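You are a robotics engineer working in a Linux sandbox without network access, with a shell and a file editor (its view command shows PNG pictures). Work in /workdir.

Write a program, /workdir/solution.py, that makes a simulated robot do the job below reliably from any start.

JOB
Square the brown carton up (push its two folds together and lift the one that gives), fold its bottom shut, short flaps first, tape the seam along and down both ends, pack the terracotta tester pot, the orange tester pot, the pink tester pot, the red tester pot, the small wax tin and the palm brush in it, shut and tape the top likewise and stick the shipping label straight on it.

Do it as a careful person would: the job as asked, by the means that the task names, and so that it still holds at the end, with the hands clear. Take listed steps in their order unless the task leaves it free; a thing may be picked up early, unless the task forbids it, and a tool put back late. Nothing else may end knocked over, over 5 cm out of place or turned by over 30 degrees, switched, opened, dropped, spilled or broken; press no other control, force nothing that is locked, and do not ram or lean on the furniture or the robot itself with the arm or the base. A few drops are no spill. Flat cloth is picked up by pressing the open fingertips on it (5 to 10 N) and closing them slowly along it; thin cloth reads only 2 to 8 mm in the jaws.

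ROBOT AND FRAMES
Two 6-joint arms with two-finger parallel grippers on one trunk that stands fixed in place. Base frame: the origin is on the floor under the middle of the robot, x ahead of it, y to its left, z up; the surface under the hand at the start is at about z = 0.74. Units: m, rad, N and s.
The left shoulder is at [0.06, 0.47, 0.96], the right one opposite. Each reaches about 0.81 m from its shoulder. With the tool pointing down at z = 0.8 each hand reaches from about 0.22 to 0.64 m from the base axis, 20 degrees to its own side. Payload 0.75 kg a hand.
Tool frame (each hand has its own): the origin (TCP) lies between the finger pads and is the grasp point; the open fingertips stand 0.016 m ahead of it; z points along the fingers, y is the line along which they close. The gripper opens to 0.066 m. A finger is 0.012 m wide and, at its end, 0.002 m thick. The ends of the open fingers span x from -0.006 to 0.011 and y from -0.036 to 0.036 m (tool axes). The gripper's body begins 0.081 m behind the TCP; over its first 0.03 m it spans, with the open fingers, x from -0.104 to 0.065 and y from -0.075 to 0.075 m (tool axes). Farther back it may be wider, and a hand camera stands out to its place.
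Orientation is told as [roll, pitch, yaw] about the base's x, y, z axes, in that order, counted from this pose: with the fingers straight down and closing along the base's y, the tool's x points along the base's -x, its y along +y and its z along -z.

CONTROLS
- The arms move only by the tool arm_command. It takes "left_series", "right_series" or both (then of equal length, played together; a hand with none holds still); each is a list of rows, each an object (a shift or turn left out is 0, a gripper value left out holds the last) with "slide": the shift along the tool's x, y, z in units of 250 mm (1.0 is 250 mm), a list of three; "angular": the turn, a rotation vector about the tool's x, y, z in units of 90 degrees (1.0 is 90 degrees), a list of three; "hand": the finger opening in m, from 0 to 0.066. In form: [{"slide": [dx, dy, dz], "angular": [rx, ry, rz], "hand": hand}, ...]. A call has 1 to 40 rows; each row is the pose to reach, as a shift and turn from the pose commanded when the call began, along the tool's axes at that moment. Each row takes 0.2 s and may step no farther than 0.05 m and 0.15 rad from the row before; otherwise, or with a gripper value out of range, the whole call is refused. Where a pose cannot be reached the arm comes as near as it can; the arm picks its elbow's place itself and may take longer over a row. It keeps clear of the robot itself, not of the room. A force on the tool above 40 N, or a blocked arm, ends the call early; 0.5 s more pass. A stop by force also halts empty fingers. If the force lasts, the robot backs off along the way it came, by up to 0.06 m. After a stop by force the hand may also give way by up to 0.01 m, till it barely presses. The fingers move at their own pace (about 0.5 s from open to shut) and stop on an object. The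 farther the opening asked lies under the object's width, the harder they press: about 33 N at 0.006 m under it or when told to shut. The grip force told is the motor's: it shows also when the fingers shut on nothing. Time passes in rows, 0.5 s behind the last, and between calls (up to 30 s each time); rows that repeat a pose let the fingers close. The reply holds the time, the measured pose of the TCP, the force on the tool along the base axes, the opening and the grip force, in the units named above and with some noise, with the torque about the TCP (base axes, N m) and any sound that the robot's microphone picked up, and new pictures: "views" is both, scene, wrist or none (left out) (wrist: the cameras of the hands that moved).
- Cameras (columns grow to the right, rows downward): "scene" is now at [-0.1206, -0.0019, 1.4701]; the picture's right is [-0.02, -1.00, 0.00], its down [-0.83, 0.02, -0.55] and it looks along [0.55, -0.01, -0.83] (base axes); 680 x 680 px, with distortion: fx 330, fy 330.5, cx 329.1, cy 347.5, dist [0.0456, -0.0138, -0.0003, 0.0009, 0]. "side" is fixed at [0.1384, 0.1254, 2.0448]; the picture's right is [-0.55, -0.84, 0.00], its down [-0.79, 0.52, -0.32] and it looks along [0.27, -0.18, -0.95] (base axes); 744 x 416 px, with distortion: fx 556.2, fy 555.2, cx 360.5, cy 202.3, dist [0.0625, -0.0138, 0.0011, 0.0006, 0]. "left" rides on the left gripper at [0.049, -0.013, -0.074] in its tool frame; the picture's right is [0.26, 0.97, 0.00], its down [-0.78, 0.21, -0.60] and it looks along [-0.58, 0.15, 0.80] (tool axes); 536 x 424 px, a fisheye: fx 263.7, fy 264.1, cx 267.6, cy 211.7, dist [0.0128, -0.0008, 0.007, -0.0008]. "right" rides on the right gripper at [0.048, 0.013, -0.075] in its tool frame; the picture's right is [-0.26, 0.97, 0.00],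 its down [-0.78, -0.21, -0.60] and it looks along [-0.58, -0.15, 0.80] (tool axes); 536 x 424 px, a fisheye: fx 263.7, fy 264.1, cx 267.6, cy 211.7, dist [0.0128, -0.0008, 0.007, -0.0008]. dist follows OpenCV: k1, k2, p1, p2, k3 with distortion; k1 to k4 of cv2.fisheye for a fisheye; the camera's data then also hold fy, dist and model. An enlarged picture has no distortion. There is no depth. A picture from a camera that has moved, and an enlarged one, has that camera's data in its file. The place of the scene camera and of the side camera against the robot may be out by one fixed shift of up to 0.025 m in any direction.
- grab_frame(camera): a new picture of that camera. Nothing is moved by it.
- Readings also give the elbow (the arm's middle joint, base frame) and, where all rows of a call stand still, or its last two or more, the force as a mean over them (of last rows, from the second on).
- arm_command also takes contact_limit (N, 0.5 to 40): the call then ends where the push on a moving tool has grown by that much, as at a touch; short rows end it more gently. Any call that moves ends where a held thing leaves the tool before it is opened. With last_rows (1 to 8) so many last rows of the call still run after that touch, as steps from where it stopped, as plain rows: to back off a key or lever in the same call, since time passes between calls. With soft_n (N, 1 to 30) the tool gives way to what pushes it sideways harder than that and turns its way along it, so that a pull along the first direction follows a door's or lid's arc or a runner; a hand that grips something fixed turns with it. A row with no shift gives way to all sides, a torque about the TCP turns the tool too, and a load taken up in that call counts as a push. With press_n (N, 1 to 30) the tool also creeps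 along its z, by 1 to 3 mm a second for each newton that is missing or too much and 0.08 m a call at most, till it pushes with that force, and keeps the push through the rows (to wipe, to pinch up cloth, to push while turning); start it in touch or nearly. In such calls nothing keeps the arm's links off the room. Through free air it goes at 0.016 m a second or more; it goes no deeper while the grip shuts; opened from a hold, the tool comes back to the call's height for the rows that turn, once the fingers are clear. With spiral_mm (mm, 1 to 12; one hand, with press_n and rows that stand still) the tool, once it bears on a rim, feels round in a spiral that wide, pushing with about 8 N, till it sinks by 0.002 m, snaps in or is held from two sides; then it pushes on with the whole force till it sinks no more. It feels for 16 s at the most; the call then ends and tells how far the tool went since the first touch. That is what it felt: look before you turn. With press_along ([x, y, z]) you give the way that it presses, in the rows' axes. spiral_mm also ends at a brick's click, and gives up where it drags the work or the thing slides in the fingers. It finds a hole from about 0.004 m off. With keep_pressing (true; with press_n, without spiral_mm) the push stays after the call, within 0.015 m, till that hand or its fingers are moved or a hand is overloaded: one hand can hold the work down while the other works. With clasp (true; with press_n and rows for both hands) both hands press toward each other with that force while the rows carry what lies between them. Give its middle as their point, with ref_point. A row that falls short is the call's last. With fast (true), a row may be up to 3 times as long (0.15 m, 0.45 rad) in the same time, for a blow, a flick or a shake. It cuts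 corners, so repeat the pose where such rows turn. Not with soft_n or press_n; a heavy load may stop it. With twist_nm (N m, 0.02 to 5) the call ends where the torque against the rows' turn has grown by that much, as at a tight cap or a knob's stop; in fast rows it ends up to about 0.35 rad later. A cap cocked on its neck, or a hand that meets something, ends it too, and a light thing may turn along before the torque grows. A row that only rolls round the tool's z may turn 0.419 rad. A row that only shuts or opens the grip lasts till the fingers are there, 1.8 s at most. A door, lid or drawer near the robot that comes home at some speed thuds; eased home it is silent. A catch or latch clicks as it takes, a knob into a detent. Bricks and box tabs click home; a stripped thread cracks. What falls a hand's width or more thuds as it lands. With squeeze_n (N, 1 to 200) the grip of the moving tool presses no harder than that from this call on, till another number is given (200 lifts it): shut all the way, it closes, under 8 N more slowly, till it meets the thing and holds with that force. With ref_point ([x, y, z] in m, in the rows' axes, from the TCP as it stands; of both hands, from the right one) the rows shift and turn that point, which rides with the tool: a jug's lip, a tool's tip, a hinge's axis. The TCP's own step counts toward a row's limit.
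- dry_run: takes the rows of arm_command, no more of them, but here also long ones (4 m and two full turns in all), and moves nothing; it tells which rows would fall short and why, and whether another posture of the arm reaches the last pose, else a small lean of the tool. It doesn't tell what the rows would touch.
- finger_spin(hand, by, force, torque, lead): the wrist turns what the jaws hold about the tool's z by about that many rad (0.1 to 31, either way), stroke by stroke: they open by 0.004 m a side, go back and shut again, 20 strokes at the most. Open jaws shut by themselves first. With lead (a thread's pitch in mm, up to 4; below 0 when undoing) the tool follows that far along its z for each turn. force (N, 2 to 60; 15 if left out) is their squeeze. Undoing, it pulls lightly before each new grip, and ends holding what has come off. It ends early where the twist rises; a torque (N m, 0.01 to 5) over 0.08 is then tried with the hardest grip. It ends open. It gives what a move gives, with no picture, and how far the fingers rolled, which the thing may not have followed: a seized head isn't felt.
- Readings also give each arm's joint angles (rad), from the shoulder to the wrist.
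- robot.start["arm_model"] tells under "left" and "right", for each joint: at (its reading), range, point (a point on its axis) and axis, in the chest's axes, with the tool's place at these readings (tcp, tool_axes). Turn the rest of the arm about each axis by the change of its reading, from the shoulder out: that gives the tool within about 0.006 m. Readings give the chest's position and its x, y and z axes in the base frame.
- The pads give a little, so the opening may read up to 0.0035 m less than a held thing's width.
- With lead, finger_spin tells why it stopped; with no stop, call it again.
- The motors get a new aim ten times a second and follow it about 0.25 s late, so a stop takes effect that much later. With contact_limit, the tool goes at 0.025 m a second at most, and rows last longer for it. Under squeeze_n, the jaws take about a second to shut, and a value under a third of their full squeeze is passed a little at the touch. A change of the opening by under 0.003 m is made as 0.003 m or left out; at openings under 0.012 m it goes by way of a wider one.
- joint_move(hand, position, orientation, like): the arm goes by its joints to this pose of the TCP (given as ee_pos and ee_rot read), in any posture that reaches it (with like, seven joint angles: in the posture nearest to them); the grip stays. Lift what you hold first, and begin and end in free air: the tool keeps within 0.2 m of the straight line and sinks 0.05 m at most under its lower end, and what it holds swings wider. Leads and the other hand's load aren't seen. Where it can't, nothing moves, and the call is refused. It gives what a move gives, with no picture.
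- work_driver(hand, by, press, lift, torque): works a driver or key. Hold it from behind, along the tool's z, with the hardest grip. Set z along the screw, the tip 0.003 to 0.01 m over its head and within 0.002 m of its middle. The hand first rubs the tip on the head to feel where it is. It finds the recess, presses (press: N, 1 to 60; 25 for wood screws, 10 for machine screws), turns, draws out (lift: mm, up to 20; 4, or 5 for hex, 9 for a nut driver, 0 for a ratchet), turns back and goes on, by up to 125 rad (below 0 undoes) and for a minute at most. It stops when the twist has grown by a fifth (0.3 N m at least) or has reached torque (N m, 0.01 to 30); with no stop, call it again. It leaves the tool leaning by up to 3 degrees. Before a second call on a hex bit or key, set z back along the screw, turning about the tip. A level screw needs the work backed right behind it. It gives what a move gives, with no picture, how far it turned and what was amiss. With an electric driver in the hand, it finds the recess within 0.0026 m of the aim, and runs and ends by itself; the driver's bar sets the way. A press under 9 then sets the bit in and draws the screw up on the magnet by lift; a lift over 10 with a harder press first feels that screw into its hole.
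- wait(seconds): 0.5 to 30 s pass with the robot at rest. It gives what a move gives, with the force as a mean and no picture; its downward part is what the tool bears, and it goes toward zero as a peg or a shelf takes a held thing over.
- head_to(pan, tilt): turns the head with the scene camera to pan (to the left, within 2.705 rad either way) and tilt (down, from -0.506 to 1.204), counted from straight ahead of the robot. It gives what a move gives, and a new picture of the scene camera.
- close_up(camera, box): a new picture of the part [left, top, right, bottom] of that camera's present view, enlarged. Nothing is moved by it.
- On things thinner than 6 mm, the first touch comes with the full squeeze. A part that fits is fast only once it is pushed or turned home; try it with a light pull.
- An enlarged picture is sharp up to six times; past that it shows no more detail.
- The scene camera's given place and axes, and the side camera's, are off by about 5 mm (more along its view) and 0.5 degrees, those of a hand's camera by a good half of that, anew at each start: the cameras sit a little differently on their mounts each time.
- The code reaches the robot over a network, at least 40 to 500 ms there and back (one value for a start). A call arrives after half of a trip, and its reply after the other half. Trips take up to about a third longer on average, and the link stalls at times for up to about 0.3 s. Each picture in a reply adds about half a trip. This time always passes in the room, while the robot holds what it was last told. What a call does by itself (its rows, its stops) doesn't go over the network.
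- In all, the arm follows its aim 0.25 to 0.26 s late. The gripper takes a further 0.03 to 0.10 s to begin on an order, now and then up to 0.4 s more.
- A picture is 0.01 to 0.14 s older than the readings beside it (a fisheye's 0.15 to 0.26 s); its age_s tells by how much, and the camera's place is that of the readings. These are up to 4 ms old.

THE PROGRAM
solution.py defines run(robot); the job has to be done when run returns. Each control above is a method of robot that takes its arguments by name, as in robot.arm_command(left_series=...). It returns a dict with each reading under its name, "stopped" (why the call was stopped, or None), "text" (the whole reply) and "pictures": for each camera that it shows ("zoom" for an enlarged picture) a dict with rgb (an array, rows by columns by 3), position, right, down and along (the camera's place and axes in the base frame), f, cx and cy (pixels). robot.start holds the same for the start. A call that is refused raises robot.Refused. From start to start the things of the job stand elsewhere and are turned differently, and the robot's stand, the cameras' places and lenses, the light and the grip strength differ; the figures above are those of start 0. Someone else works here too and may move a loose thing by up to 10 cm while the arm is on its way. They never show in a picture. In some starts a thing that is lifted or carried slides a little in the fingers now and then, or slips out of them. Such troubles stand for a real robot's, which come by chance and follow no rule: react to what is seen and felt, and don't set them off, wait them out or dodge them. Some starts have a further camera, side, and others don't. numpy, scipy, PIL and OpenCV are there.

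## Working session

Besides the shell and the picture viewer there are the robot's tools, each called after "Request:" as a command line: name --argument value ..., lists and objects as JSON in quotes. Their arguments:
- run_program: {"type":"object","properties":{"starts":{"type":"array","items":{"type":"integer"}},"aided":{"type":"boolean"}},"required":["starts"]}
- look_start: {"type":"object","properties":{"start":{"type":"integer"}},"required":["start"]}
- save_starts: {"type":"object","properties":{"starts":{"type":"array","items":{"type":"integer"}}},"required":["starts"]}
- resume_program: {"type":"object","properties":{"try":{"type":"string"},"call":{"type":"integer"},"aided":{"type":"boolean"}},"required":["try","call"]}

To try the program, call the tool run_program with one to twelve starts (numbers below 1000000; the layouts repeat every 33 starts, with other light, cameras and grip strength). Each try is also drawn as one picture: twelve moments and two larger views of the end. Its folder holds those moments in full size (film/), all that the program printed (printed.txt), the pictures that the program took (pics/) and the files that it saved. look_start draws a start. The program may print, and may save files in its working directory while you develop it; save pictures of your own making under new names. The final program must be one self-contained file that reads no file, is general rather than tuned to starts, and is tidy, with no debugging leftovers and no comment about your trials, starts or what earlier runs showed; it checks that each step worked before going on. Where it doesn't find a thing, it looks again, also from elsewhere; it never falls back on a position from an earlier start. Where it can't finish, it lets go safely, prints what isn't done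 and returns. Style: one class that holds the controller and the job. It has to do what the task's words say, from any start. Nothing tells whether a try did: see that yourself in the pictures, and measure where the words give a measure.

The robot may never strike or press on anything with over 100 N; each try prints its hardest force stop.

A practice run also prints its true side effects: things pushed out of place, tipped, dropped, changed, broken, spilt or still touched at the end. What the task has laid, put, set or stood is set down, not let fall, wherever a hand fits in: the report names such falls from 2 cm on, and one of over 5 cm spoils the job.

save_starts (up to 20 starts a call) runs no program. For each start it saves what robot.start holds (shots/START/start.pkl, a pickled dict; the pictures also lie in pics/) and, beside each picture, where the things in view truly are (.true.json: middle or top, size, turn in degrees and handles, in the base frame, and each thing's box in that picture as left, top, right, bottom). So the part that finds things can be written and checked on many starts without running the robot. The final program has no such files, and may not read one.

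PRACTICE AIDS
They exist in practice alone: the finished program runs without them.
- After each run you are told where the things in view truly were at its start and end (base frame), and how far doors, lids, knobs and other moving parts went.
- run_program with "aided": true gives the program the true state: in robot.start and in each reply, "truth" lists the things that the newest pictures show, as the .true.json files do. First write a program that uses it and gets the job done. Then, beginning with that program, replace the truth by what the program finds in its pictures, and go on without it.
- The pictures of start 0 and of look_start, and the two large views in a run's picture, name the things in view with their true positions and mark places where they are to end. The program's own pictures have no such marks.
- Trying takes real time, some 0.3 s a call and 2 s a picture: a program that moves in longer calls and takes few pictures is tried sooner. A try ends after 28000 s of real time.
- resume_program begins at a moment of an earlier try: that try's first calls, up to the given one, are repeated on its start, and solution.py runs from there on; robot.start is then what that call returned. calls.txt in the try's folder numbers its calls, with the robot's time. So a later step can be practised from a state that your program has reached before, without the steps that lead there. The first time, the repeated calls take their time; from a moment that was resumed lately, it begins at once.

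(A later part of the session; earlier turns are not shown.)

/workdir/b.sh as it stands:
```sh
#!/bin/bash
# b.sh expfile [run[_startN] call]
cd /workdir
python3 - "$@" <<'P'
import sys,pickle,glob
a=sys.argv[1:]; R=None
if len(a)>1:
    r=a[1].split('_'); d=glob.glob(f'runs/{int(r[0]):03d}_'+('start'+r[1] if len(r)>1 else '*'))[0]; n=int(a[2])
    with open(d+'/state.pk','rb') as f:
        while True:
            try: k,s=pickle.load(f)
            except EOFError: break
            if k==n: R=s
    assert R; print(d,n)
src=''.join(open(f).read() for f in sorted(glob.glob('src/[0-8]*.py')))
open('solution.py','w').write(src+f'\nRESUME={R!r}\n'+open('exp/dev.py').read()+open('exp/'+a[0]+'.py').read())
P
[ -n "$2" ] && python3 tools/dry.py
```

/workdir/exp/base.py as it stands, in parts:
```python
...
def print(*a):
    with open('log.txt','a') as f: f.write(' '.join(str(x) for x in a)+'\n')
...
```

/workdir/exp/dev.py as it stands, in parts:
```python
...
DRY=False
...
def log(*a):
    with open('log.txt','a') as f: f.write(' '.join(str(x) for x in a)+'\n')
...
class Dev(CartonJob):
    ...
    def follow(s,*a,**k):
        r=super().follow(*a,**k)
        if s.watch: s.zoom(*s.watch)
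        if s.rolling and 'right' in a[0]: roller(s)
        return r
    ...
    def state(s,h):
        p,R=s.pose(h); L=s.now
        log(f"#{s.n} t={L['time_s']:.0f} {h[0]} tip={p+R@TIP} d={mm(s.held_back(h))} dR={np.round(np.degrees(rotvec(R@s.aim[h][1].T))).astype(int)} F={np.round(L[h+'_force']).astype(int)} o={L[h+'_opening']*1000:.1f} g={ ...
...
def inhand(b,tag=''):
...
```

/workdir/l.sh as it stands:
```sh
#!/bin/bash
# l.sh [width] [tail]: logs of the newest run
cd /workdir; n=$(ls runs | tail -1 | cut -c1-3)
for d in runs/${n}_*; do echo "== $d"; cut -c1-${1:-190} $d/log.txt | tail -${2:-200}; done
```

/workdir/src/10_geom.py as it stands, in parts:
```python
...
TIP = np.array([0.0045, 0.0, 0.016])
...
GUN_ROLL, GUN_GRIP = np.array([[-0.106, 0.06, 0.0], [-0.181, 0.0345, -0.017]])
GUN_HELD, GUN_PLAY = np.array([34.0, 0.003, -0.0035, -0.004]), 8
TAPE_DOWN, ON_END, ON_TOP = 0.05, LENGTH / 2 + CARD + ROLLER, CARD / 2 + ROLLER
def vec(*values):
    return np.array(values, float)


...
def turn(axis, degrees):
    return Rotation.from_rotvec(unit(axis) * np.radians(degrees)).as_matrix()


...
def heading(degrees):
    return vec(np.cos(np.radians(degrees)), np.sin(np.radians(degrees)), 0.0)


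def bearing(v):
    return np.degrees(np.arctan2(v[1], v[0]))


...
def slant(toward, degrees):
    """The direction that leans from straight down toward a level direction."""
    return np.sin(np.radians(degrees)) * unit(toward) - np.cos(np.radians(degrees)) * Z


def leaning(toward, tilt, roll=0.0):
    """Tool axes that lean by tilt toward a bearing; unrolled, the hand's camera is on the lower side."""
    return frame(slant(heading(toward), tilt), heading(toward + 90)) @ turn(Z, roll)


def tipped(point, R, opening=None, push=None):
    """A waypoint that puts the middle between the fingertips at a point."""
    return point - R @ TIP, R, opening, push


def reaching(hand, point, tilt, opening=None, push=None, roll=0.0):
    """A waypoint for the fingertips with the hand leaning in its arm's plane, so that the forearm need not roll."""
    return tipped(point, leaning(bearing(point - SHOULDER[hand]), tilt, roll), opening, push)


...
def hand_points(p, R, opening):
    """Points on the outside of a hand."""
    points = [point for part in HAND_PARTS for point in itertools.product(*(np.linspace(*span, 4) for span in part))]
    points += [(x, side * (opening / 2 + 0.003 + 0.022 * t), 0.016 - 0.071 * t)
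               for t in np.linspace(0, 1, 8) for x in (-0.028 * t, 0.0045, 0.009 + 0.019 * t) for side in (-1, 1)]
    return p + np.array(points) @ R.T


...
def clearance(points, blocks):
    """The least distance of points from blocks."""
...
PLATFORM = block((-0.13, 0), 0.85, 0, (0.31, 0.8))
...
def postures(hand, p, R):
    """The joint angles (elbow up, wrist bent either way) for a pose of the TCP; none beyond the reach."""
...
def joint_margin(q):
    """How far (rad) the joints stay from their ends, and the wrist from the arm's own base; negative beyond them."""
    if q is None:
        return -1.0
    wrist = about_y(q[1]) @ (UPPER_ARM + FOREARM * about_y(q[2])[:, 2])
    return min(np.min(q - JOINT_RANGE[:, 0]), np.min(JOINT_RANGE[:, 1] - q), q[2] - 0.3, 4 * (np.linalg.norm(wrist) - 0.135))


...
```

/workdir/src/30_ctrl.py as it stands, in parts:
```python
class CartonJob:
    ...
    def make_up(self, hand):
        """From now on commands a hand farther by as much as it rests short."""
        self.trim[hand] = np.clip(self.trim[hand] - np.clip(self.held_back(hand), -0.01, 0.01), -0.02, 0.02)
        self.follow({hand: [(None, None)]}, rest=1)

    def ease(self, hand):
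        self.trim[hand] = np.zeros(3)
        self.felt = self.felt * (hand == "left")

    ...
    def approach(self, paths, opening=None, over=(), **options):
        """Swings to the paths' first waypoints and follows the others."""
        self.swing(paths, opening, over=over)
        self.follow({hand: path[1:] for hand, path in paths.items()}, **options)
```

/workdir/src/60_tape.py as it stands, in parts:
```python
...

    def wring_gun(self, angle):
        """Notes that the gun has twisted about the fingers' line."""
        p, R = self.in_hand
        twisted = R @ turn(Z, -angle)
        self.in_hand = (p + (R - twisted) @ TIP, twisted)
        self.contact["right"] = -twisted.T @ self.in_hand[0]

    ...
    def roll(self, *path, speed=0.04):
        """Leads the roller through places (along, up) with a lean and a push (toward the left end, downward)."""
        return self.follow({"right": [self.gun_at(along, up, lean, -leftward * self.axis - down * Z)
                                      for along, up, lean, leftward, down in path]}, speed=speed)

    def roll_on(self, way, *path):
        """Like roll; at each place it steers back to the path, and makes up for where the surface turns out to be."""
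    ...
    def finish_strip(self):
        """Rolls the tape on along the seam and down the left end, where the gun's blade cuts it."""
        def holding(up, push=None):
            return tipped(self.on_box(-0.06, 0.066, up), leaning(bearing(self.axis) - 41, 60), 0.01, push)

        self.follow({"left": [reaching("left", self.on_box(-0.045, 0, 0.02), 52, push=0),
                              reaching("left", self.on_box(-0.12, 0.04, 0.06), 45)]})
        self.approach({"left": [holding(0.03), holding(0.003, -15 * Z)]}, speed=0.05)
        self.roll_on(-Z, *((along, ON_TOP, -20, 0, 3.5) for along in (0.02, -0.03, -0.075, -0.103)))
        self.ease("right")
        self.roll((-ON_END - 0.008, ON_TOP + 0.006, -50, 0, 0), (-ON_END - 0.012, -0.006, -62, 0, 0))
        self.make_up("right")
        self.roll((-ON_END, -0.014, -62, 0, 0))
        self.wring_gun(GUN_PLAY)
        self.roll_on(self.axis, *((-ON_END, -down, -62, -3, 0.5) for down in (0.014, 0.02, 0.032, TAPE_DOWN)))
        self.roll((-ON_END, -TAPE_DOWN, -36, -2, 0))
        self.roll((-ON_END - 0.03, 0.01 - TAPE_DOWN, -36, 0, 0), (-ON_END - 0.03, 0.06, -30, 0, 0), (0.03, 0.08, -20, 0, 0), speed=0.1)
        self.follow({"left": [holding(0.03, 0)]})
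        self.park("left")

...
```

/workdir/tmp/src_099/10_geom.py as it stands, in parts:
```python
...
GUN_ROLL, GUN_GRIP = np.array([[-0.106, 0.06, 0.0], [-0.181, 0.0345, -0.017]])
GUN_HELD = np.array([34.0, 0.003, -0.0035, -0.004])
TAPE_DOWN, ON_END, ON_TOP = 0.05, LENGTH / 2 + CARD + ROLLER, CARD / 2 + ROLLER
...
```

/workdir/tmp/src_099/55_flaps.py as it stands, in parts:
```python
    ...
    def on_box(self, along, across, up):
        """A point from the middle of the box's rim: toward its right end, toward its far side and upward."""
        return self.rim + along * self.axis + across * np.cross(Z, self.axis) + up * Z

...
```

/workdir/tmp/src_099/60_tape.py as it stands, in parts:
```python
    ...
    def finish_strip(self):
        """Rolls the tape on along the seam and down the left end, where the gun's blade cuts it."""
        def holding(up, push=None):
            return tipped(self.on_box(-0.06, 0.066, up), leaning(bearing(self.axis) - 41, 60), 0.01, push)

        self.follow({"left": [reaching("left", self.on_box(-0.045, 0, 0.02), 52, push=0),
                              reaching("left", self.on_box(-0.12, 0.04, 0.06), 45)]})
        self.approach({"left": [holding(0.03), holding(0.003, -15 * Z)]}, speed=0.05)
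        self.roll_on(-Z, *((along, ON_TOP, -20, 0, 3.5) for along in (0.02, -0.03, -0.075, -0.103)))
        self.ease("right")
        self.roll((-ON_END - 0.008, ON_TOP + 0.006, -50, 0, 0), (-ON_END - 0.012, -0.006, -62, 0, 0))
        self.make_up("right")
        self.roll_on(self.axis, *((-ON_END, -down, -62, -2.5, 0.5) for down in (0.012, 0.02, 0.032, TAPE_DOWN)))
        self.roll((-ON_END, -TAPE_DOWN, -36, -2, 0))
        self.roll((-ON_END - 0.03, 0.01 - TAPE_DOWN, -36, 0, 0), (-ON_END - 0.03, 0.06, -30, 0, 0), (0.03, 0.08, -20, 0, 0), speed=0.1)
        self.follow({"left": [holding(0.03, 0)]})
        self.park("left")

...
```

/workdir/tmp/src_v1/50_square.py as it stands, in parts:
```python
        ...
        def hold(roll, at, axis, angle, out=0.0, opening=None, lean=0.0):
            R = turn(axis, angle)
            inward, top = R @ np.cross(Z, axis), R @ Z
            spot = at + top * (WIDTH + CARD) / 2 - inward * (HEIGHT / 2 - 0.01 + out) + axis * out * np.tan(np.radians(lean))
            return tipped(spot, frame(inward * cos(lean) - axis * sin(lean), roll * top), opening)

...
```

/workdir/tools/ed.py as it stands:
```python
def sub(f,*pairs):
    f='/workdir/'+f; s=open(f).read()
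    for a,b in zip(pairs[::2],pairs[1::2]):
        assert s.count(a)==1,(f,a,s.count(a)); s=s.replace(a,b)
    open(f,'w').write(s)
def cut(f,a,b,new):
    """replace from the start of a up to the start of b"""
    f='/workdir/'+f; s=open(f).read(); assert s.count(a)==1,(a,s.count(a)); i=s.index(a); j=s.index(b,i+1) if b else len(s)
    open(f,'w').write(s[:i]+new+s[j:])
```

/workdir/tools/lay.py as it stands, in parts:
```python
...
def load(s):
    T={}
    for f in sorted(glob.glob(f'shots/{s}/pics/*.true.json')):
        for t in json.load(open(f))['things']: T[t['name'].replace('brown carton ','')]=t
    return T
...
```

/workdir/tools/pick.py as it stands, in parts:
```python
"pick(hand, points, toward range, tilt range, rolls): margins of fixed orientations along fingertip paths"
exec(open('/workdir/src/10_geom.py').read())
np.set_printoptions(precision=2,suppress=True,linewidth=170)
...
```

```bash
cd /workdir && cat exp/dev.py exp/e75.py exp/full.py tmp/k.py
```

```text
import json, pickle, time
DRY=False
np.set_printoptions(precision=3,suppress=True,linewidth=170)
def log(*a):
    with open('log.txt','a') as f: f.write(' '.join(str(x) for x in a)+'\n')
def err(a,t): return '' if t is None else 'err %d %d %.1f'%(*mm((a-t)[:2]),wrap(a[2]-t[2],180))
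def mm(v): return np.round(np.asarray(v,float)*1000).astype(int)
NAMES={'terracotta tester pot':'terracotta pot','orange tester pot':'orange pot','pink tester pot':'pink pot','red tester pot':'red pot','small wax tin':'wax tin','palm brush':'palm brush'}
class Dev(CartonJob):
    SKIP=('play','tip_of','robot','now','T','watch','follow','approach','roll')
    watch=None; quiet=True; rolling=False
    def follow(s,*a,**k):
        r=super().follow(*a,**k)
        if s.watch: s.zoom(*s.watch)
        if s.rolling and 'right' in a[0]: roller(s)
        return r
    def __init__(s,robot):
        s.n=0; s.T={}; s.t0=time.time()
        super().__init__(robot)
        if RESUME:
            d=pickle.loads(RESUME); s.__dict__.update(d); s.box=d.get('box',[]); s.errors={c:Errors(*t) for c,t in d['errors'].items()} if 'errors' in d else {c:Errors(d['mounts'][c],d['offsets'].get(c),np.zeros(3)) for c in CAMERAS}; s.quiet=True; s.rolling=False; s.t0=time.time(); s.things={n:(p[:2] if len(p)==3 and p[2]==TABLE else p) for n,p in s.things.items()}
    def dump(s):
        d={k:v for k,v in s.__dict__.items() if k not in s.SKIP}
        d['errors']={c:tuple(e) for c,e in s.errors.items()}
        def strip(v):
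            if isinstance(v,dict): return {k:(strip(x) if k!='rgb' else np.zeros(x.shape[:2]+(0,),np.uint8)) for k,x in v.items() if k!='smooth'}
            return v
        with open('state.pk','ab') as f: pickle.dump((s.n,pickle.dumps(strip(d))),f)
    def call(s,name,**a):
        s.dump(); h=len(s.heard)
        r=super().call(name,**a); s.n+=1
        if DRY: s.heard.append('rip')
        if r.get('truth') is not None and r.get('pictures'):
            s.T={t['name'].replace('brown carton ',''):t for t in r['truth']}
            with open('truth.pk','ab') as f: pickle.dump((s.n,s.T),f)
        if name=='arm_command':
            extra=[l[:160] for l in r['text'].split('\n') if not l.startswith(('time_s','left_','right_','chest','head pan','left joints','right joints','stops so','heard'))]
            if any(extra): log(f'   #{s.n}',extra)
        if s.heard[h:] and not s.rolling and (not s.quiet or set(s.heard[h:])-{'rip'}): log(f'   #{s.n} heard',s.heard[h:])
        return r
    def state(s,h):
        p,R=s.pose(h); L=s.now
        log(f"#{s.n} t={L['time_s']:.0f} {h[0]} tip={p+R@TIP} d={mm(s.held_back(h))} dR={np.round(np.degrees(rotvec(R@s.aim[h][1].T))).astype(int)} F={np.round(L[h+'_force']).astype(int)} o={L[h+'_opening']*1000:.1f} g={L[h+'_grasp_force']:.0f}")
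    def play(s,rows,**o):
        super().play(rows,**o)
        if not s.quiet:
            for h in rows: s.state(h)
    def set_joints(s,h):
        j=s.joints(h); t=s.now['time_s']; q=s.q[h]; super().set_joints(h); far=np.abs(j+s.errors[h].joints-q).max()
        if far>.2 or s.now['stopped']: log(f"#{s.n} joints {h[0]} by {far:.2f} in {s.now['time_s']-t:.1f}s",mm(s.held_back(h)),s.now['stopped'] or '')
    def zoom(s,P,size):
        v=s.look_close(np.array(P,float),size); s.rolling or s.truth(); return v
    def truth(s):
        T=s.T
        if T: log(f'  @{s.n}',' | '.join(f"{n} {t.get('centre',t.get('top'))} y{t.get('yaw')} t{t.get('tilt')}" for n,t in T.items() if n in('brown carton','red tape gun')),'|',
            ' '.join(f"{n[0].upper()}{n.split()[1][0]}={t['now']:.0f}" for n,t in sorted(T.items()) if 'now' in t and n.split()[0] in('left','right','front','back')))
    def find_flat(s):
        v=super().find_flat(); t=trueflat(s); log(f'  #{s.n} flat',s.flat,err(s.flat,t)); return v
    def find_gun(s):
        super().find_gun(); t=truegun(s); log(f'  #{s.n} gun',s.gun,err(s.gun,t))
    def find_label(s):
        super().find_label(); t=s.T.get('shipping label'); log(f'  #{s.n} label',s.label,err(s.label,t and vec(*t['centre'][:2],t['yaw']+90)))
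    def look_close(s,*a):
        v=super().look_close(*a); s.TT={**getattr(s,'TT',{}),**{NAMES[k]:t for k,t in s.T.items() if k in NAMES}}; return v
    def find_things(s,*a):
        s.seeks=''
        try: super().find_things(*a)
        finally: log('  seeks',s.seeks)
        log(f'  #{s.n} things',' '.join(f"{n[:3]}{mm(p[:2]).tolist()}"+(f"L{p[2]:.0f}" if len(p)>2 else '')+(f"e{mm(p[:2]-s.TT[n]['centre'][:2]).tolist()}" if n in s.TT else '') for n,p in s.things.items()).replace(', ',','))
    def seek(s,tops,model,others,*a):
        s.quality=(0,0); r=super().seek(tops,model,others,*a); s.seeks=getattr(s,'seeks','')[-200:]+' %s%d/%d'%('-' if r[0] is None else 'L' if len(r[0])>2 and a[0]<.2 else '',100*s.quality[0],100*s.quality[1]); return r
    def lower(s,*a):
        r=super().lower(*a); log(f'  #{s.n} lowered to',mm(r),'at',mm(a[2][:2])); return r
    def find_box(s,*a,**k):
        try: r=super().find_box(*a,**k)
        except RuntimeError: log('  q %.2f'%s.quality); s.truth(); raise
        log(f'  #{s.n} box',s.rim,round(bearing(s.axis),1),'q %.2f skew %.1f'%(s.quality,r[0]),np.round(r[1]).astype(int),boxerr(s,k.get('lying'))); s.truth(); return r
    def measure_gun(s):
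        try: super().measure_gun()
        finally: log('  hold q %.2f'%s.quality[0],round(s.quality[1][0],1),mm(s.quality[1][1:])); roller(s)
    def taped(s,*a):
        r=super().taped(*a); r==1 or log('  taped',round(r,2),a[1] if np.ndim(a[1])==0 else 'top'); return r
    def check_label(s):
        try: super().check_label()
        finally: q=s.quality; t=s.T.get('shipping label'); log('  label q %.2f yaw %.1f'%q[:2],mm(q[2][:2]),t and (t['yaw'],t.get('tilt'),t['centre']),round(bearing(s.axis),1))
    def confirm(s,h,name,model,guess,*a):
        try: p=super().confirm(h,name,model,guess,*a)
        except RuntimeError: log('  confirm q %.2f'%s.quality); raise
        t=truegun(s) if name=='tape gun' else next((vec(*s.T[k]['centre']) for k in NAMES if NAMES[k]==name and k in s.T),None)
        log(f'  #{s.n} confirm',mm((p-guess)[:2]),'q %.2f'%s.quality,'' if t is None else 'err %s'%mm(p[:2]-t[:2])); return p
def traced(name):
    def f(s,*a,**k):
        log(f"#{s.n} t={s.now['time_s']:.0f} real={time.time()-s.t0:.0f} > {name}",*[x if isinstance(x,(str,int)) else np.round(x,3) for x in a if isinstance(x,(str,int,float)) or getattr(x,'ndim',0)==1])
        try: return getattr(CartonJob,name)(s,*a,**k)
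        except RuntimeError as e: log(f'#{s.n} !! {name}:',e); raise
    return f
for _n in 'pick drag_flat turn_flat open_carton stand_up lay_down fold_short_flaps fold_long_flaps hold_seam take_gun start_strip finish_strip put_gun_back let_go stick_label'.split():
    if hasattr(CartonJob,_n): setattr(Dev,_n,traced(_n))
class Dry(Dev):
    def find_box(s,upper,lower=None,lying=False):
        h=WIDTH/2+CARD if lying else HEIGHT/2+(FLAP if lower==0 else .001); s.rim=level_of(s.rim,TABLE+h+(not lying)*HEIGHT/2); return 0,np.array(upper)
    def find_things(s,*a): pass
    find_gun=find_label=find_flat=find_things
    def confirm(s,h,name,model,guess,*a): s.w=THINGS[name].grip[0] if name in THINGS else .02; return guess
    def opening(s,h): o=s.now[h+'_opening']; return o if o>0 else getattr(s,'w',.02)
    def taped(s,*a): return 1.
    def check_label(s): pass
    measure_gun=check_label
    def free_spots(s,name,zones): return [np.r_[x,y,t] for x in np.arange(.3,.6,.02) for y in np.arange(-.1,.1,.02) if clearance(vec(x,y,TABLE)[None],s.hurdles())>.05 for t in ([()] if len(s.things[name])==2 else range(0,180,20))]
def run(robot):
    b=(Dry if DRY else Dev)(robot)
    try: script(b)
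    except Exception:
        import traceback; log(' '.join(l.split(',',1)[-1].strip() for l in traceback.format_exc().split('\n')[1:] if 'solution.py' in l and not l.endswith('in f') or l[:1].isalpha())[-300:])
    b.dump(); log(f"end #{b.n} t={b.now['time_s']:.0f} real={time.time()-b.t0:.0f}")
def trueflat(b):
    if 'brown carton' in b.T: t=b.T['brown carton']; c=vec(*t['centre'][:2],.74)
    elif 'inside' in b.T: t=b.T['inside']; c=vec(*t['top'][:2],.74)+0.045*heading(t['yaw']+90)
    else: return
    yaw=t['yaw']
    ax=[v['axis'] for k,v in b.T.items() if k.endswith('wall')]
    if ax: yaw=yaw+wrap(bearing(ax[0])+90-yaw,180)
    return vec(*(c+.08*heading(yaw))[:2],yaw)
def truegun(b):
    t=b.T.get('red tape gun')
    if t: return vec(*(vec(*t['centre'])+turn(Z,t['yaw'])@(vec(.142,-.050,0)+GUN_GRIP))[:2],t['yaw'])
def boxerr(b,lying):
    T=b.T; F={k:t for k,t in T.items() if k.endswith(' flap')}
    Lg=[t for k,t in F.items() if k.startswith(('front','back'))]
    if not Lg: return ''
    e=unit(vec(*Lg[0]['axis'][:2],0)); e=e if e@b.axis>0 else -e; m=np.cross(Z,e); est=[]
    for k,t in F.items():
        p=vec(*t['pivot']); d=p-b.rim; long=k.startswith(('front','back'))
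        if lying: est.append(p-m*np.sign(d@m)*(.051 if long else .047)-(0 if long else e*SHORT_HINGE*np.sign(d@e)))
        elif abs(d[2])<.03: est.append(p-m*LONG_HINGE*np.sign(d@m) if long else p-e*SHORT_HINGE*np.sign(d@e)+.004*Z)
    return est and 'err %d %d %d %.1f n%d'%(*mm(np.array([e,m,Z])@(b.rim-np.mean(est,axis=0))),bearing(b.axis)-bearing(e),len(est))
def roller(b):
    p,R=b.pose('right'); G=R@b.in_hand[1].T; r=p-G@b.in_hand[0]
    A=np.array([b.axis,np.cross(Z,b.axis),Z]); t=b.T.get('red tape gun'); s=''
    if t and t.get('handles'):
        def res(v):
            H=G@Rotation.from_rotvec(v).as_matrix()
            return np.r_[(H@vec(-.0935,-.018,0)-(vec(*t['handles'][0])-t['centre']))/.0005,(np.degrees(np.arccos(H[2,2]))-t['tilt'])/.3,wrap(bearing(H[:,0])-t['yaw'])*np.hypot(*H[:2,0])/.3,v/.2]
        H=G@Rotation.from_rotvec(least_squares(res,np.zeros(3)).x).as_matrix(); tr=t["centre"]+H@vec(.142,-.050,0); b.true_hand=(H.T@(p-tr),H.T@R)
        s=f"true {mm(A@(tr-b.rim))} ax {np.round(np.degrees((A@H[:,2])[[0,2]])).astype(int)} lean {np.degrees(np.arctan2(-(A@H)[0,0],-(A@H)[2,0])):.0f} rot {np.round(np.degrees(rotvec(G.T@H))).astype(int)}"
    F=[v for k,v in b.T.items() if k.endswith(' flap') and abs(v['pivot'][2]-b.rim[2])<.02]
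    e=[mm((vec(*v['pivot'])-b.rim)@b.axis-np.sign((vec(*v['pivot'])-b.rim)@b.axis)*SHORT_HINGE*(abs(vec(*v['axis'])@b.axis)<.5)) for v in F]
    log(f'  #{b.n}',mm(A@(r-b.rim)),s,'F',np.round(A@b.now['right_force']).astype(int),'box',e and int(np.mean(e)),'o%.1f'%(b.opening('right')*1e3),*b.heard[getattr(b,'hn',0):]); b.hn=len(b.heard)
def fixgun(b):
    b.zoom(b.on_box(.08,0,.04),.6); roller(b); b.in_hand=b.true_hand; b.contact['right']=-b.in_hand[1].T@b.in_hand[0]
def truethings(b):
    for k,n in NAMES.items():
        if k in b.T: log('    ',n,b.T[k]['centre'],b.T[k].get('tilt'))
def inhand(b,tag=''):
    p,R=b.pose('right'); b.rolling=True; b.zoom(p,.5); b.rolling=False; t=b.T.get('red tape gun')
    if DRY or not t: return
    G=R@b.in_hand[1].T
    def res(v):
        H=G@Rotation.from_rotvec(v).as_matrix()
        return np.r_[(H@vec(-.0935,-.018,0)-(vec(*t['handles'][0])-t['centre']))/.0005,(np.degrees(np.arccos(H[2,2]))-t['tilt'])/.3,wrap(bearing(H[:,0])-t['yaw'])*np.hypot(*H[:2,0])/.3,v/.2]
    H=G@Rotation.from_rotvec(least_squares(res,np.zeros(3)).x).as_matrix(); tr=t["centre"]+H@vec(.142,-.050,0); M=H.T@R
    log(f"  {tag} t={b.now['time_s']:.0f} tip",mm(H.T@(p+R@TIP-tr)),'tilt %.1f twist %.1f roll %.1f'%(np.degrees(np.arctan2(M[0,2],-M[2,2])),np.degrees(M[0,1]),np.degrees(M[2,1])),'o%.1f'%(b.opening('right')*1e3))
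def script(b):
    self=b
    def holding(up, push=None):
        return tipped(self.on_box(-0.06, 0.066, up), leaning(bearing(self.axis) - 41, 60), 0.01, push)
    self.follow({"left": [reaching("left", self.on_box(-0.045, 0, 0.02), 52, push=0),reaching("left", self.on_box(-0.12, 0.04, 0.06), 45)]})
    self.approach({"left": [holding(0.03), holding(0.003, -15 * Z)]}, speed=0.05)
    self.roll_on(-Z, *((along, ON_TOP, -20, 0, 3.5) for along in (0.02, -0.03, -0.075, -0.103)))
    self.ease("right")
    self.roll((-ON_END - 0.008, ON_TOP + 0.006, -50, 0, 0), (-ON_END - 0.014, -0.016, -62, 0, 0))
    self.make_up("right")
    b.rolling=True; b.watch=(b.on_box(-.08,0,.0),.5); b.heard.clear(); b.hn=0
    for down in (.016,.032,.05):
        self.roll((-ON_END-.014,-down,-62,0,0),speed=.08)
        self.roll((-ON_END+.012,-down,-62,0,0),speed=.15)
        self.roll((-ON_END-.014,-down,-62,0,0),speed=.08)
    self.roll((-ON_END+.008, -TAPE_DOWN, -62, 0, 0),(-ON_END+.008, -TAPE_DOWN, -36, -2, 0))
    self.roll((-ON_END - 0.03, 0.01 - TAPE_DOWN, -36, 0, 0), (-ON_END - 0.03, 0.06, -30, 0, 0), (0.03, 0.08, -20, 0, 0), speed=0.1)
    inhand(b)
def script(b):
    b.work()
import glob,numpy as np
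exec(''.join(open(f).read() for f in sorted(glob.glob('src/[0-8]*.py'))))
np.set_printoptions(precision=2,suppress=True,linewidth=170)
import sys
axis=heading(-59)
def at(rim,hold,along,up,lean):
    nose=slant(-axis,lean); z=np.cross(axis,Z); G=np.stack([nose,np.cross(z,nose),z],1)
    return rim+along*axis+up*Z+G@hold[0],G@hold[1]
for tau,roll in ((38,0),(55,180),(70,180)):
  R=leaning(0,tau,roll); hold=(GUN_GRIP-R@TIP,R)
  for z in (.922,.843):
    rim=vec(.395,-.19,z); print('tau',tau,'z',z)
    for w in ((.137,-.054,52),(ON_END,-.003,60),(.12,.03,35),(.11,.014,10),(.107,.014,-20),(-.103,.014,-20),(-.137,-.006,-62),(-.125,-.05,-62),(-.125,-.05,-75),(-.125,-.05,-36)):
        p,Rr=at(rim,hold,*w); qs=postures('right',p,Rr); P=hand_points(p,Rr,.022)
        print('  ',np.round(w,2),qs[0] if qs else None,'m',[round(joint_margin(q),2) for q in qs],'plat %.3f'%clearance(P,[PLATFORM]),'tab %.3f'%(P[:,2].min()-TABLE))
```

```bash
cd /workdir && cat > tmp/k.py <<'E'
import glob,numpy as np
exec(''.join(open(f).read() for f in sorted(glob.glob('src/[0-8]*.py'))))
np.set_printoptions(precision=2,suppress=True,linewidth=170)
axis=heading(-59)
def at(rim,hold,along,up,lean,skew):
    nose=slant(-axis,lean); z=np.cross(axis,Z); G=turn(axis,-skew)@np.stack([nose,np.cross(z,nose),z],1)
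    return rim+along*axis+up*Z+G@hold[0],G@hold[1]
R=leaning(0,36); hold=(GUN_GRIP+GUN_HELD[1:]-R@TIP,R)
for z in (.922,.843):
  rim=vec(.395,-.19,z); print('z',z)
  for lean,skew in ((-62,0),(-75,15),(-80,20),(-80,30),(-90,30),(-85,40),(-90,45)):
    s=''
    for w in ((-.137,-.006),(-.125,-.05)):
        p,Rr=at(rim,hold,*w,lean,skew); qs=postures('right',p,Rr); P=hand_points(p,Rr,.022)
        s+=f"  {qs[0] if qs else None} m{[round(joint_margin(q),2) for q in qs]} pl %.3f"%clearance(P,[PLATFORM])
    print(lean,skew,s.replace('np.float64',''))
E
python3 tmp/k.py
```

```text
z 0.922
-62 0   [ 1.57  0.7   1.09 -1.29  1.54 -2.52] m[(0.52), (0.3)] pl 0.127  [ 1.56  0.72  1.22 -1.3   1.49 -2.38] m[(0.51), (0.35)] pl 0.083
-75 15   [ 1.55  0.94  0.72 -1.2   1.62 -2.97] m[(0.08), (0.21)] pl 0.097  [ 1.54  0.93  0.89 -1.2   1.55 -2.83] m[(0.23), (0.28)] pl 0.053
-80 20   [ 1.55  1.02  0.61 -1.18  1.65 -3.12] m[(-0.06), (0.18)] pl 0.082  [ 1.54  1.    0.81 -1.18  1.57 -2.96] m[(0.09), (0.22)] pl 0.038
-80 30   None m[] pl 0.090  [ 1.5   1.07  0.61 -1.05  1.62  3.09] m[(-0.04), (0.15)] pl 0.046
-90 30   [ 1.56  1.1   0.54 -1.14  1.68  2.94] m[(0.12), (0.12)] pl 0.051  [ 1.55  1.08  0.73 -1.13  1.59  3.09] m[(-0.04), (0.14)] pl 0.007
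-85 40   None m[] pl 0.079  [ 1.49  1.2   0.36 -0.97  1.71  2.83] m[(0.02), (0.02)] pl 0.035
-90 45   None m[] pl 0.068  [ 1.5   1.2   0.4  -0.95  1.71  2.75] m[(0.02), (0.02)] pl 0.024
z 0.843
-62 0   [ 1.57  0.8   1.18 -1.3   1.48 -2.33] m[(0.42), (0.35)] pl 0.048  [ 1.56  0.85  1.26 -1.32  1.44 -2.22] m[(0.38), (0.38)] pl 0.004
-75 15   [ 1.55  1.03  0.81 -1.2   1.55 -2.8 ] m[(0.19), (0.19)] pl 0.018  [ 1.54  1.06  0.92 -1.21  1.5  -2.68] m[(0.16), (0.16)] pl -0.023
-80 20   [ 1.55  1.11  0.71 -1.17  1.58 -2.95] m[(0.1), (0.11)] pl 0.003  [ 1.54  1.13  0.81 -1.18  1.52 -2.83] m[(0.09), (0.09)] pl -0.034
-80 30   [ 1.51  1.2   0.47 -1.04  1.64  3.09] m[(-0.03), (0.02)] pl 0.011  [ 1.5   1.18  0.65 -1.04  1.54 -3.06] m[(-0.0), (0.04)] pl -0.025
-90 30   [ 1.56  1.21  0.59 -1.13  1.61  3.08] m[(-0.03), (0.01)] pl -0.028  [ 1.55  1.23  0.7  -1.13  1.54 -3.09] m[(-0.03), (-0.01)] pl -0.054
-85 40   None m[] pl 0.000  [ 1.49  1.29  0.43 -0.96  1.62  2.96] m[(-0.07), (-0.07)] pl -0.034
-90 45   None m[] pl -0.011  [ 1.5   1.32  0.42 -0.94  1.63  2.86] m[(-0.1), (-0.1)] pl -0.045
```

```bash
cd /workdir && cat > tmp/g.py <<'E'
import pickle,glob,numpy as np,sys
seen={}
for d in sorted(glob.glob('runs/*_start*'))[::-1]:
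    st=d.split('start')[1]
    if st in seen or int(d[5:8])<85: continue
    try: f=open(d+'/state.pk','rb')
    except: continue
    g=[]
    while True:
        try: k,s=pickle.load(f)
        except Exception: break
        s=pickle.loads(s); n=s['now']
        if s.get('in_hand') is not None and .015<n['right_opening']<.03: g.append(n['right_grasp_force'])
    if len(g)>5: seen[st]=1; print(d,len(g),np.percentile(g,[10,50,90]).round(1))
E
timeout 200 python3 tmp/g.py; grep -n "grasp_force\|hold q" runs/102_start{1,7,8,11}/log.txt | head
```

```text
runs/102_start1/log.txt:38:  hold q 0.84 42.7 [-9  0 -1]
runs/102_start1/log.txt:52:  hold q 0.86 40.5 [-2 -2 -2]
runs/102_start1/log.txt:66:  hold q 0.86 41.0 [-3 -1 -2]
runs/102_start7/log.txt:40:  hold q 0.86 39.0 [ 2 -5 -3]
runs/102_start7/log.txt:133:  hold q 0.88 39.0 [ 2 -5 -3]
runs/102_start8/log.txt:43:  hold q 0.85 40.6 [ 2 -5 -1]
runs/102_start8/log.txt:154:  hold q 0.86 39.1 [ 1 -6 -1]
runs/102_start11/log.txt:53:  hold q 0.85 39.9 [ 2 -5 -1]
runs/102_start11/log.txt:155:  hold q 0.86 40.0 [ 0 -2 -1]
  File "/workdir/tmp/g.py", line 12, in <module>
    s=pickle.loads(s); n=s['now']
                         ~^^^^^^^
KeyError: 'now'
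```

```bash
cd /workdir && cat > tmp/e.py <<'E'
from tools.ed import *
f='src/60_tape.py'
cut(f,'    def wring_gun','    def measure_gun','')
sub(f,'''        self.roll((-ON_END, -0.014, -62, 0, 0))
        self.wring_gun(GUN_PLAY)
        self.roll_on(self.axis, *((-ON_END, -down, -62, -3, 0.5) for down in (0.014, 0.02, 0.032, TAPE_DOWN)))
''','''        self.roll_on(self.axis, *((-ON_END, -down, -62, -2.5, 0.5) for down in (0.012, 0.02, 0.032, TAPE_DOWN)))
''')
sub('src/10_geom.py','GUN_HELD, GUN_PLAY = np.array([34.0, 0.003, -0.0035, -0.004]), 8','GUN_HELD = np.array([34.0, 0.003, -0.0035, -0.004])')
E
cat tools/ed.py; PYTHONPATH=. python3 tmp/e.py; sed -n 33,42p src/60_tape.py
cat > exp/e76.py <<'E'
SK=[0]
def gun_at(self, along, up, lean, push=None, across=0.0):
    nose = slant(-self.axis, lean)
    G = turn(self.axis,-SK[0])@np.stack([nose, np.cross(np.cross(self.axis, Z), nose), np.cross(self.axis, Z)], axis=1)
    return self.on_box(along, across, up) + G @ self.in_hand[0], G @ self.in_hand[1], None, push
Dev.gun_at=gun_at
def script(b):
    self=b
    def holding(up, push=None):
        return tipped(self.on_box(-0.06, 0.066, up), leaning(bearing(self.axis) - 41, 60), 0.01, push)
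    self.follow({"left": [reaching("left", self.on_box(-0.045, 0, 0.02), 52, push=0),reaching("left", self.on_box(-0.12, 0.04, 0.06), 45)]})
    self.approach({"left": [holding(0.03), holding(0.003, -15 * Z)]}, speed=0.05)
    self.roll_on(-Z, *((along, ON_TOP, -20, 0, 3.5) for along in (0.02, -0.03, -0.075, -0.103)))
    self.ease("right")
    self.roll((-ON_END - 0.008, ON_TOP + 0.006, -50, 0, 0), (-ON_END - 0.012, -0.006, -62, 0, 0))
    b.heard.clear(); b.hn=0
    for lean,sk in ((-62,25),(-76,0),(-75,15),(-86,0)):
        SK[0]=sk; log('==',lean,sk)
        self.ease("right")
        self.roll((-ON_END - 0.012, -0.012, lean, 0, 0))
        self.make_up("right")
        b.rolling=True; b.watch=(b.on_box(-.08,0,.0),.5)
        self.roll_on(self.axis, *((-ON_END, -down, lean, -2.5, 0.5) for down in (0.016, 0.03, TAPE_DOWN)))
        b.watch=None; b.rolling=False
        self.roll((-ON_END-.012, -TAPE_DOWN, lean, 0, 0))
        if 'rip' in b.heard and not DRY: break
    inhand(b)
E
./b.sh e76 102_13 294
```

```text
def sub(f,*pairs):
    f='/workdir/'+f; s=open(f).read()
    for a,b in zip(pairs[::2],pairs[1::2]):
        assert s.count(a)==1,(f,a,s.count(a)); s=s.replace(a,b)
    open(f,'w').write(s)
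def cut(f,a,b,new):
    """replace from the start of a up to the start of b"""
    f='/workdir/'+f; s=open(f).read(); assert s.count(a)==1,(a,s.count(a)); i=s.index(a); j=s.index(b,i+1) if b else len(s)
    open(f,'w').write(s[:i]+new+s[j:])

    def hold_gun(self, hold):
        """Notes the hand's pose in the gun's axes, from its tilt and the fingertips' shift."""
        R = leaning(0, hold[0])
        self.in_hand = (GUN_GRIP + hold[1:] - R @ TIP, R)
        self.contact["right"] = -R.T @ self.in_hand[0]

    def measure_gun(self):
        """Sees how the gun has settled in the fingers."""
        def model(hold):
runs/102_start13 294
DRY t=22 == -62 25
line 1951, in run line 2021, in script line 1530, in roll line 1852, in follow line 810, in follow line 1884, in play line 787, in play line 769, in led_rows RuntimeError: the right hand can't reach [0.274 0.082 1.02 ]
end #303 t=22 real=1
```

```bash
cd /workdir && sed -i 's/for lean,sk in ((-62,25),(-76,0),(-75,15),(-86,0)):/for lean,sk in ((-74,0),(-74,12),(-84,0),(-94,0)):/' exp/e76.py && ./b.sh e76 102_13 294
```

```text
runs/102_start13 294
DRY t=32  box [] o66.0 rip rip
  #311 [-101   -1  -55]  F [0 0 0] box [] o66.0 rip rip
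== -74 12
line 1951, in run line 2022, in script line 815, in make_up line 1852, in follow line 810, in follow line 1884, in play line 787, in play line 769, in led_rows RuntimeError: the right hand can't reach [0.247 0.091 0.991]
end #313 t=32 real=1
```

```bash
cd /workdir && sed -i 's/((-74,0),(-74,12),(-84,0),(-94,0))/((-72,0),(-79,0),(-86,0))/' exp/e76.py && ./b.sh e76 102_13 294
```

```text
runs/102_start13 294
DRY t=44 ok
```

Request:
resume_program --try "102_start13" --call 294 --aided true

```text
start 13: the program ran to its end; ended at 589 s after 19 calls; force stops 0; side effects: kit carton back bottom is still touched; kit gun is still touched; picture: runs/114_start13/film.png
truly, at the start (base frame, m): terracotta tester pot middle [0.391, 0.027, 0.766], turned 76.0 degrees; brown carton inside top [0.411, -0.214, 0.823], turned -103.0 degrees; orange tester pot middle [0.321, 0.031, 0.766], turned -10.0 degrees; pink tester pot middle [0.407, 0.108, 0.766], turned -172.0 degrees; red tester pot middle [0.545, -0.05, 0.766], turned -48.0 degrees; small wax tin middle [0.547, 0.117, 0.754], turned -179.0 degrees; palm brush middle [0.421, -0.045, 0.771], turned 142.0 degrees; shipping label middle [0.636, 0.055, 0.815], turned -97.0 degrees; brown carton left wall middle [0.461, -0.194, 0.748], turned to 2.0 degrees (shut 90.0, open 0.0); brown carton back wall middle [0.419, -0.38, 0.751], turned to 178.0 degrees (shut 90.0, open 0.0); brown carton front bottom flap middle [0.365, -0.204, 0.742], turned to 0.0 degrees (shut 90.0, open 0.0); brown carton left bottom flap middle [0.375, -0.175, 0.748], turned to 0.0 degrees (shut 90.0, open 0.0); brown carton back bottom flap middle [0.33, -0.36, 0.751], turned to 0.0 degrees (shut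 90.0, open 0.0); brown carton left top flap middle [0.546, -0.214, 0.748], turned to 0.0 degrees (shut 90.0, open 0.0); brown carton front top flap middle [0.543, -0.244, 0.742], turned to 0.0 degrees (shut 90.0, open 0.0); brown carton back top flap middle [0.508, -0.4, 0.751], turned to 0.0 degrees (shut 90.0, open 0.0)
truly, at the end (base frame, m): brown carton middle [0.326, -0.223, 0.871], turned -58.0 degrees; terracotta tester pot middle [0.391, 0.027, 0.766], turned 76.0 degrees; brown carton inside top [0.396, -0.18, 0.916], turned -58.0 degrees; orange tester pot middle [0.326, 0.109, 0.766], turned -16.0 degrees; pink tester pot middle [0.407, 0.108, 0.766], turned -172.0 degrees; red tester pot middle [0.49, 0.059, 0.766], turned -104.0 degrees; small wax tin middle [0.547, 0.117, 0.754], turned -179.0 degrees; palm brush middle [0.611, -0.062, 0.771], turned -175.0 degrees; shipping label middle [0.636, 0.055, 0.815], turned -97.0 degrees; red tape gun middle [0.262, 0.03, 0.963], turned -60.0 degrees; brown carton left bottom flap middle [0.359, -0.122, 0.918], turned to 90.0 degrees (shut 90.0, open 0.0); brown carton back bottom flap middle [0.433, -0.162, 0.922], turned to 90.3 degrees (shut 90.0, open 0.0); brown carton back wall middle [0.467, -0.141, 0.871], turned to 91.5 degrees (shut 90.0, open 0.0); brown carton left wall middle [0.338, -0.086, 0.871], turned to 88.5 degrees (shut 90.0, open 0.0); brown carton front bottom flap middle [0.361, -0.201, 0.922], turned to 90.2 degrees (shut 90.0, open 0.0); brown carton right bottom flap middle [0.435, -0.242, 0.918], turned to 90.0 degrees (shut 90.0, open 0.0)
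truly, parts that move: brown carton left wall turns from 90 (shut) to 0 (open) degrees: 2 at the start, 2 to 134.4 on the way, 88.5 at the end; brown carton back wall turns from 90 (shut) to 0 (open) degrees: 178 at the start, 45.6 to 178 on the way, 91.5 at the end; brown carton front bottom flap turns from 90 (shut) to 0 (open) degrees: 0 at the start, -0.7 to 90.3 on the way, 90.2 at the end; brown carton left bottom flap turns from 90 (shut) to 0 (open) degrees: 0 at the start, 0 to 105.2 on the way, 90 at the end; brown carton back bottom flap turns from 90 (shut) to 0 (open) degrees: 0 at the start, 0 to 90.3 on the way, 90.3 at the end; brown carton left top flap turns from 90 (shut) to 0 (open) degrees: 0 at the start, 0 to 0 on the way, -0 at the end; brown carton front top flap turns from 90 (shut) to 0 (open) degrees: 0 at the start, -4.3 to 0.8 on the way, -0.1 at the end; brown carton back top flap turns from 90 (shut) to 0 (open) degrees: 0 at the start, 0 to 6.5 on the way, 2.4 at the end
```

```bash
cd /workdir && ./l.sh 170 40 && python3 tools/m.py last -k zoom -c 4 -s 400
```

```text
== runs/114_start13
== -72 0
  #307 [-119    1  -17] true [-126    2  -22] ax [-1  1] lean -70 rot [ 0 -1 -2] F [-20  10  -7] box 0 o22.0
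  #309 [-117    0  -29] true [-126    0  -37] ax [-2  1] lean -69 rot [ 0 -1 -3] F [ 0 -3 -1] box 0 o22.0 rip
  #311 [-116    0  -50] true [-126   -1  -58] ax [-2  1] lean -68 rot [ 0 -2 -4] F [-3  0 -1] box 0 o22.2 rip
   t=589 tip [-179   32  -17] tilt 38.6 twist -3.6 roll -0.1 o22.2
end #313 t=589 real=38
runs/114_start13 4
```

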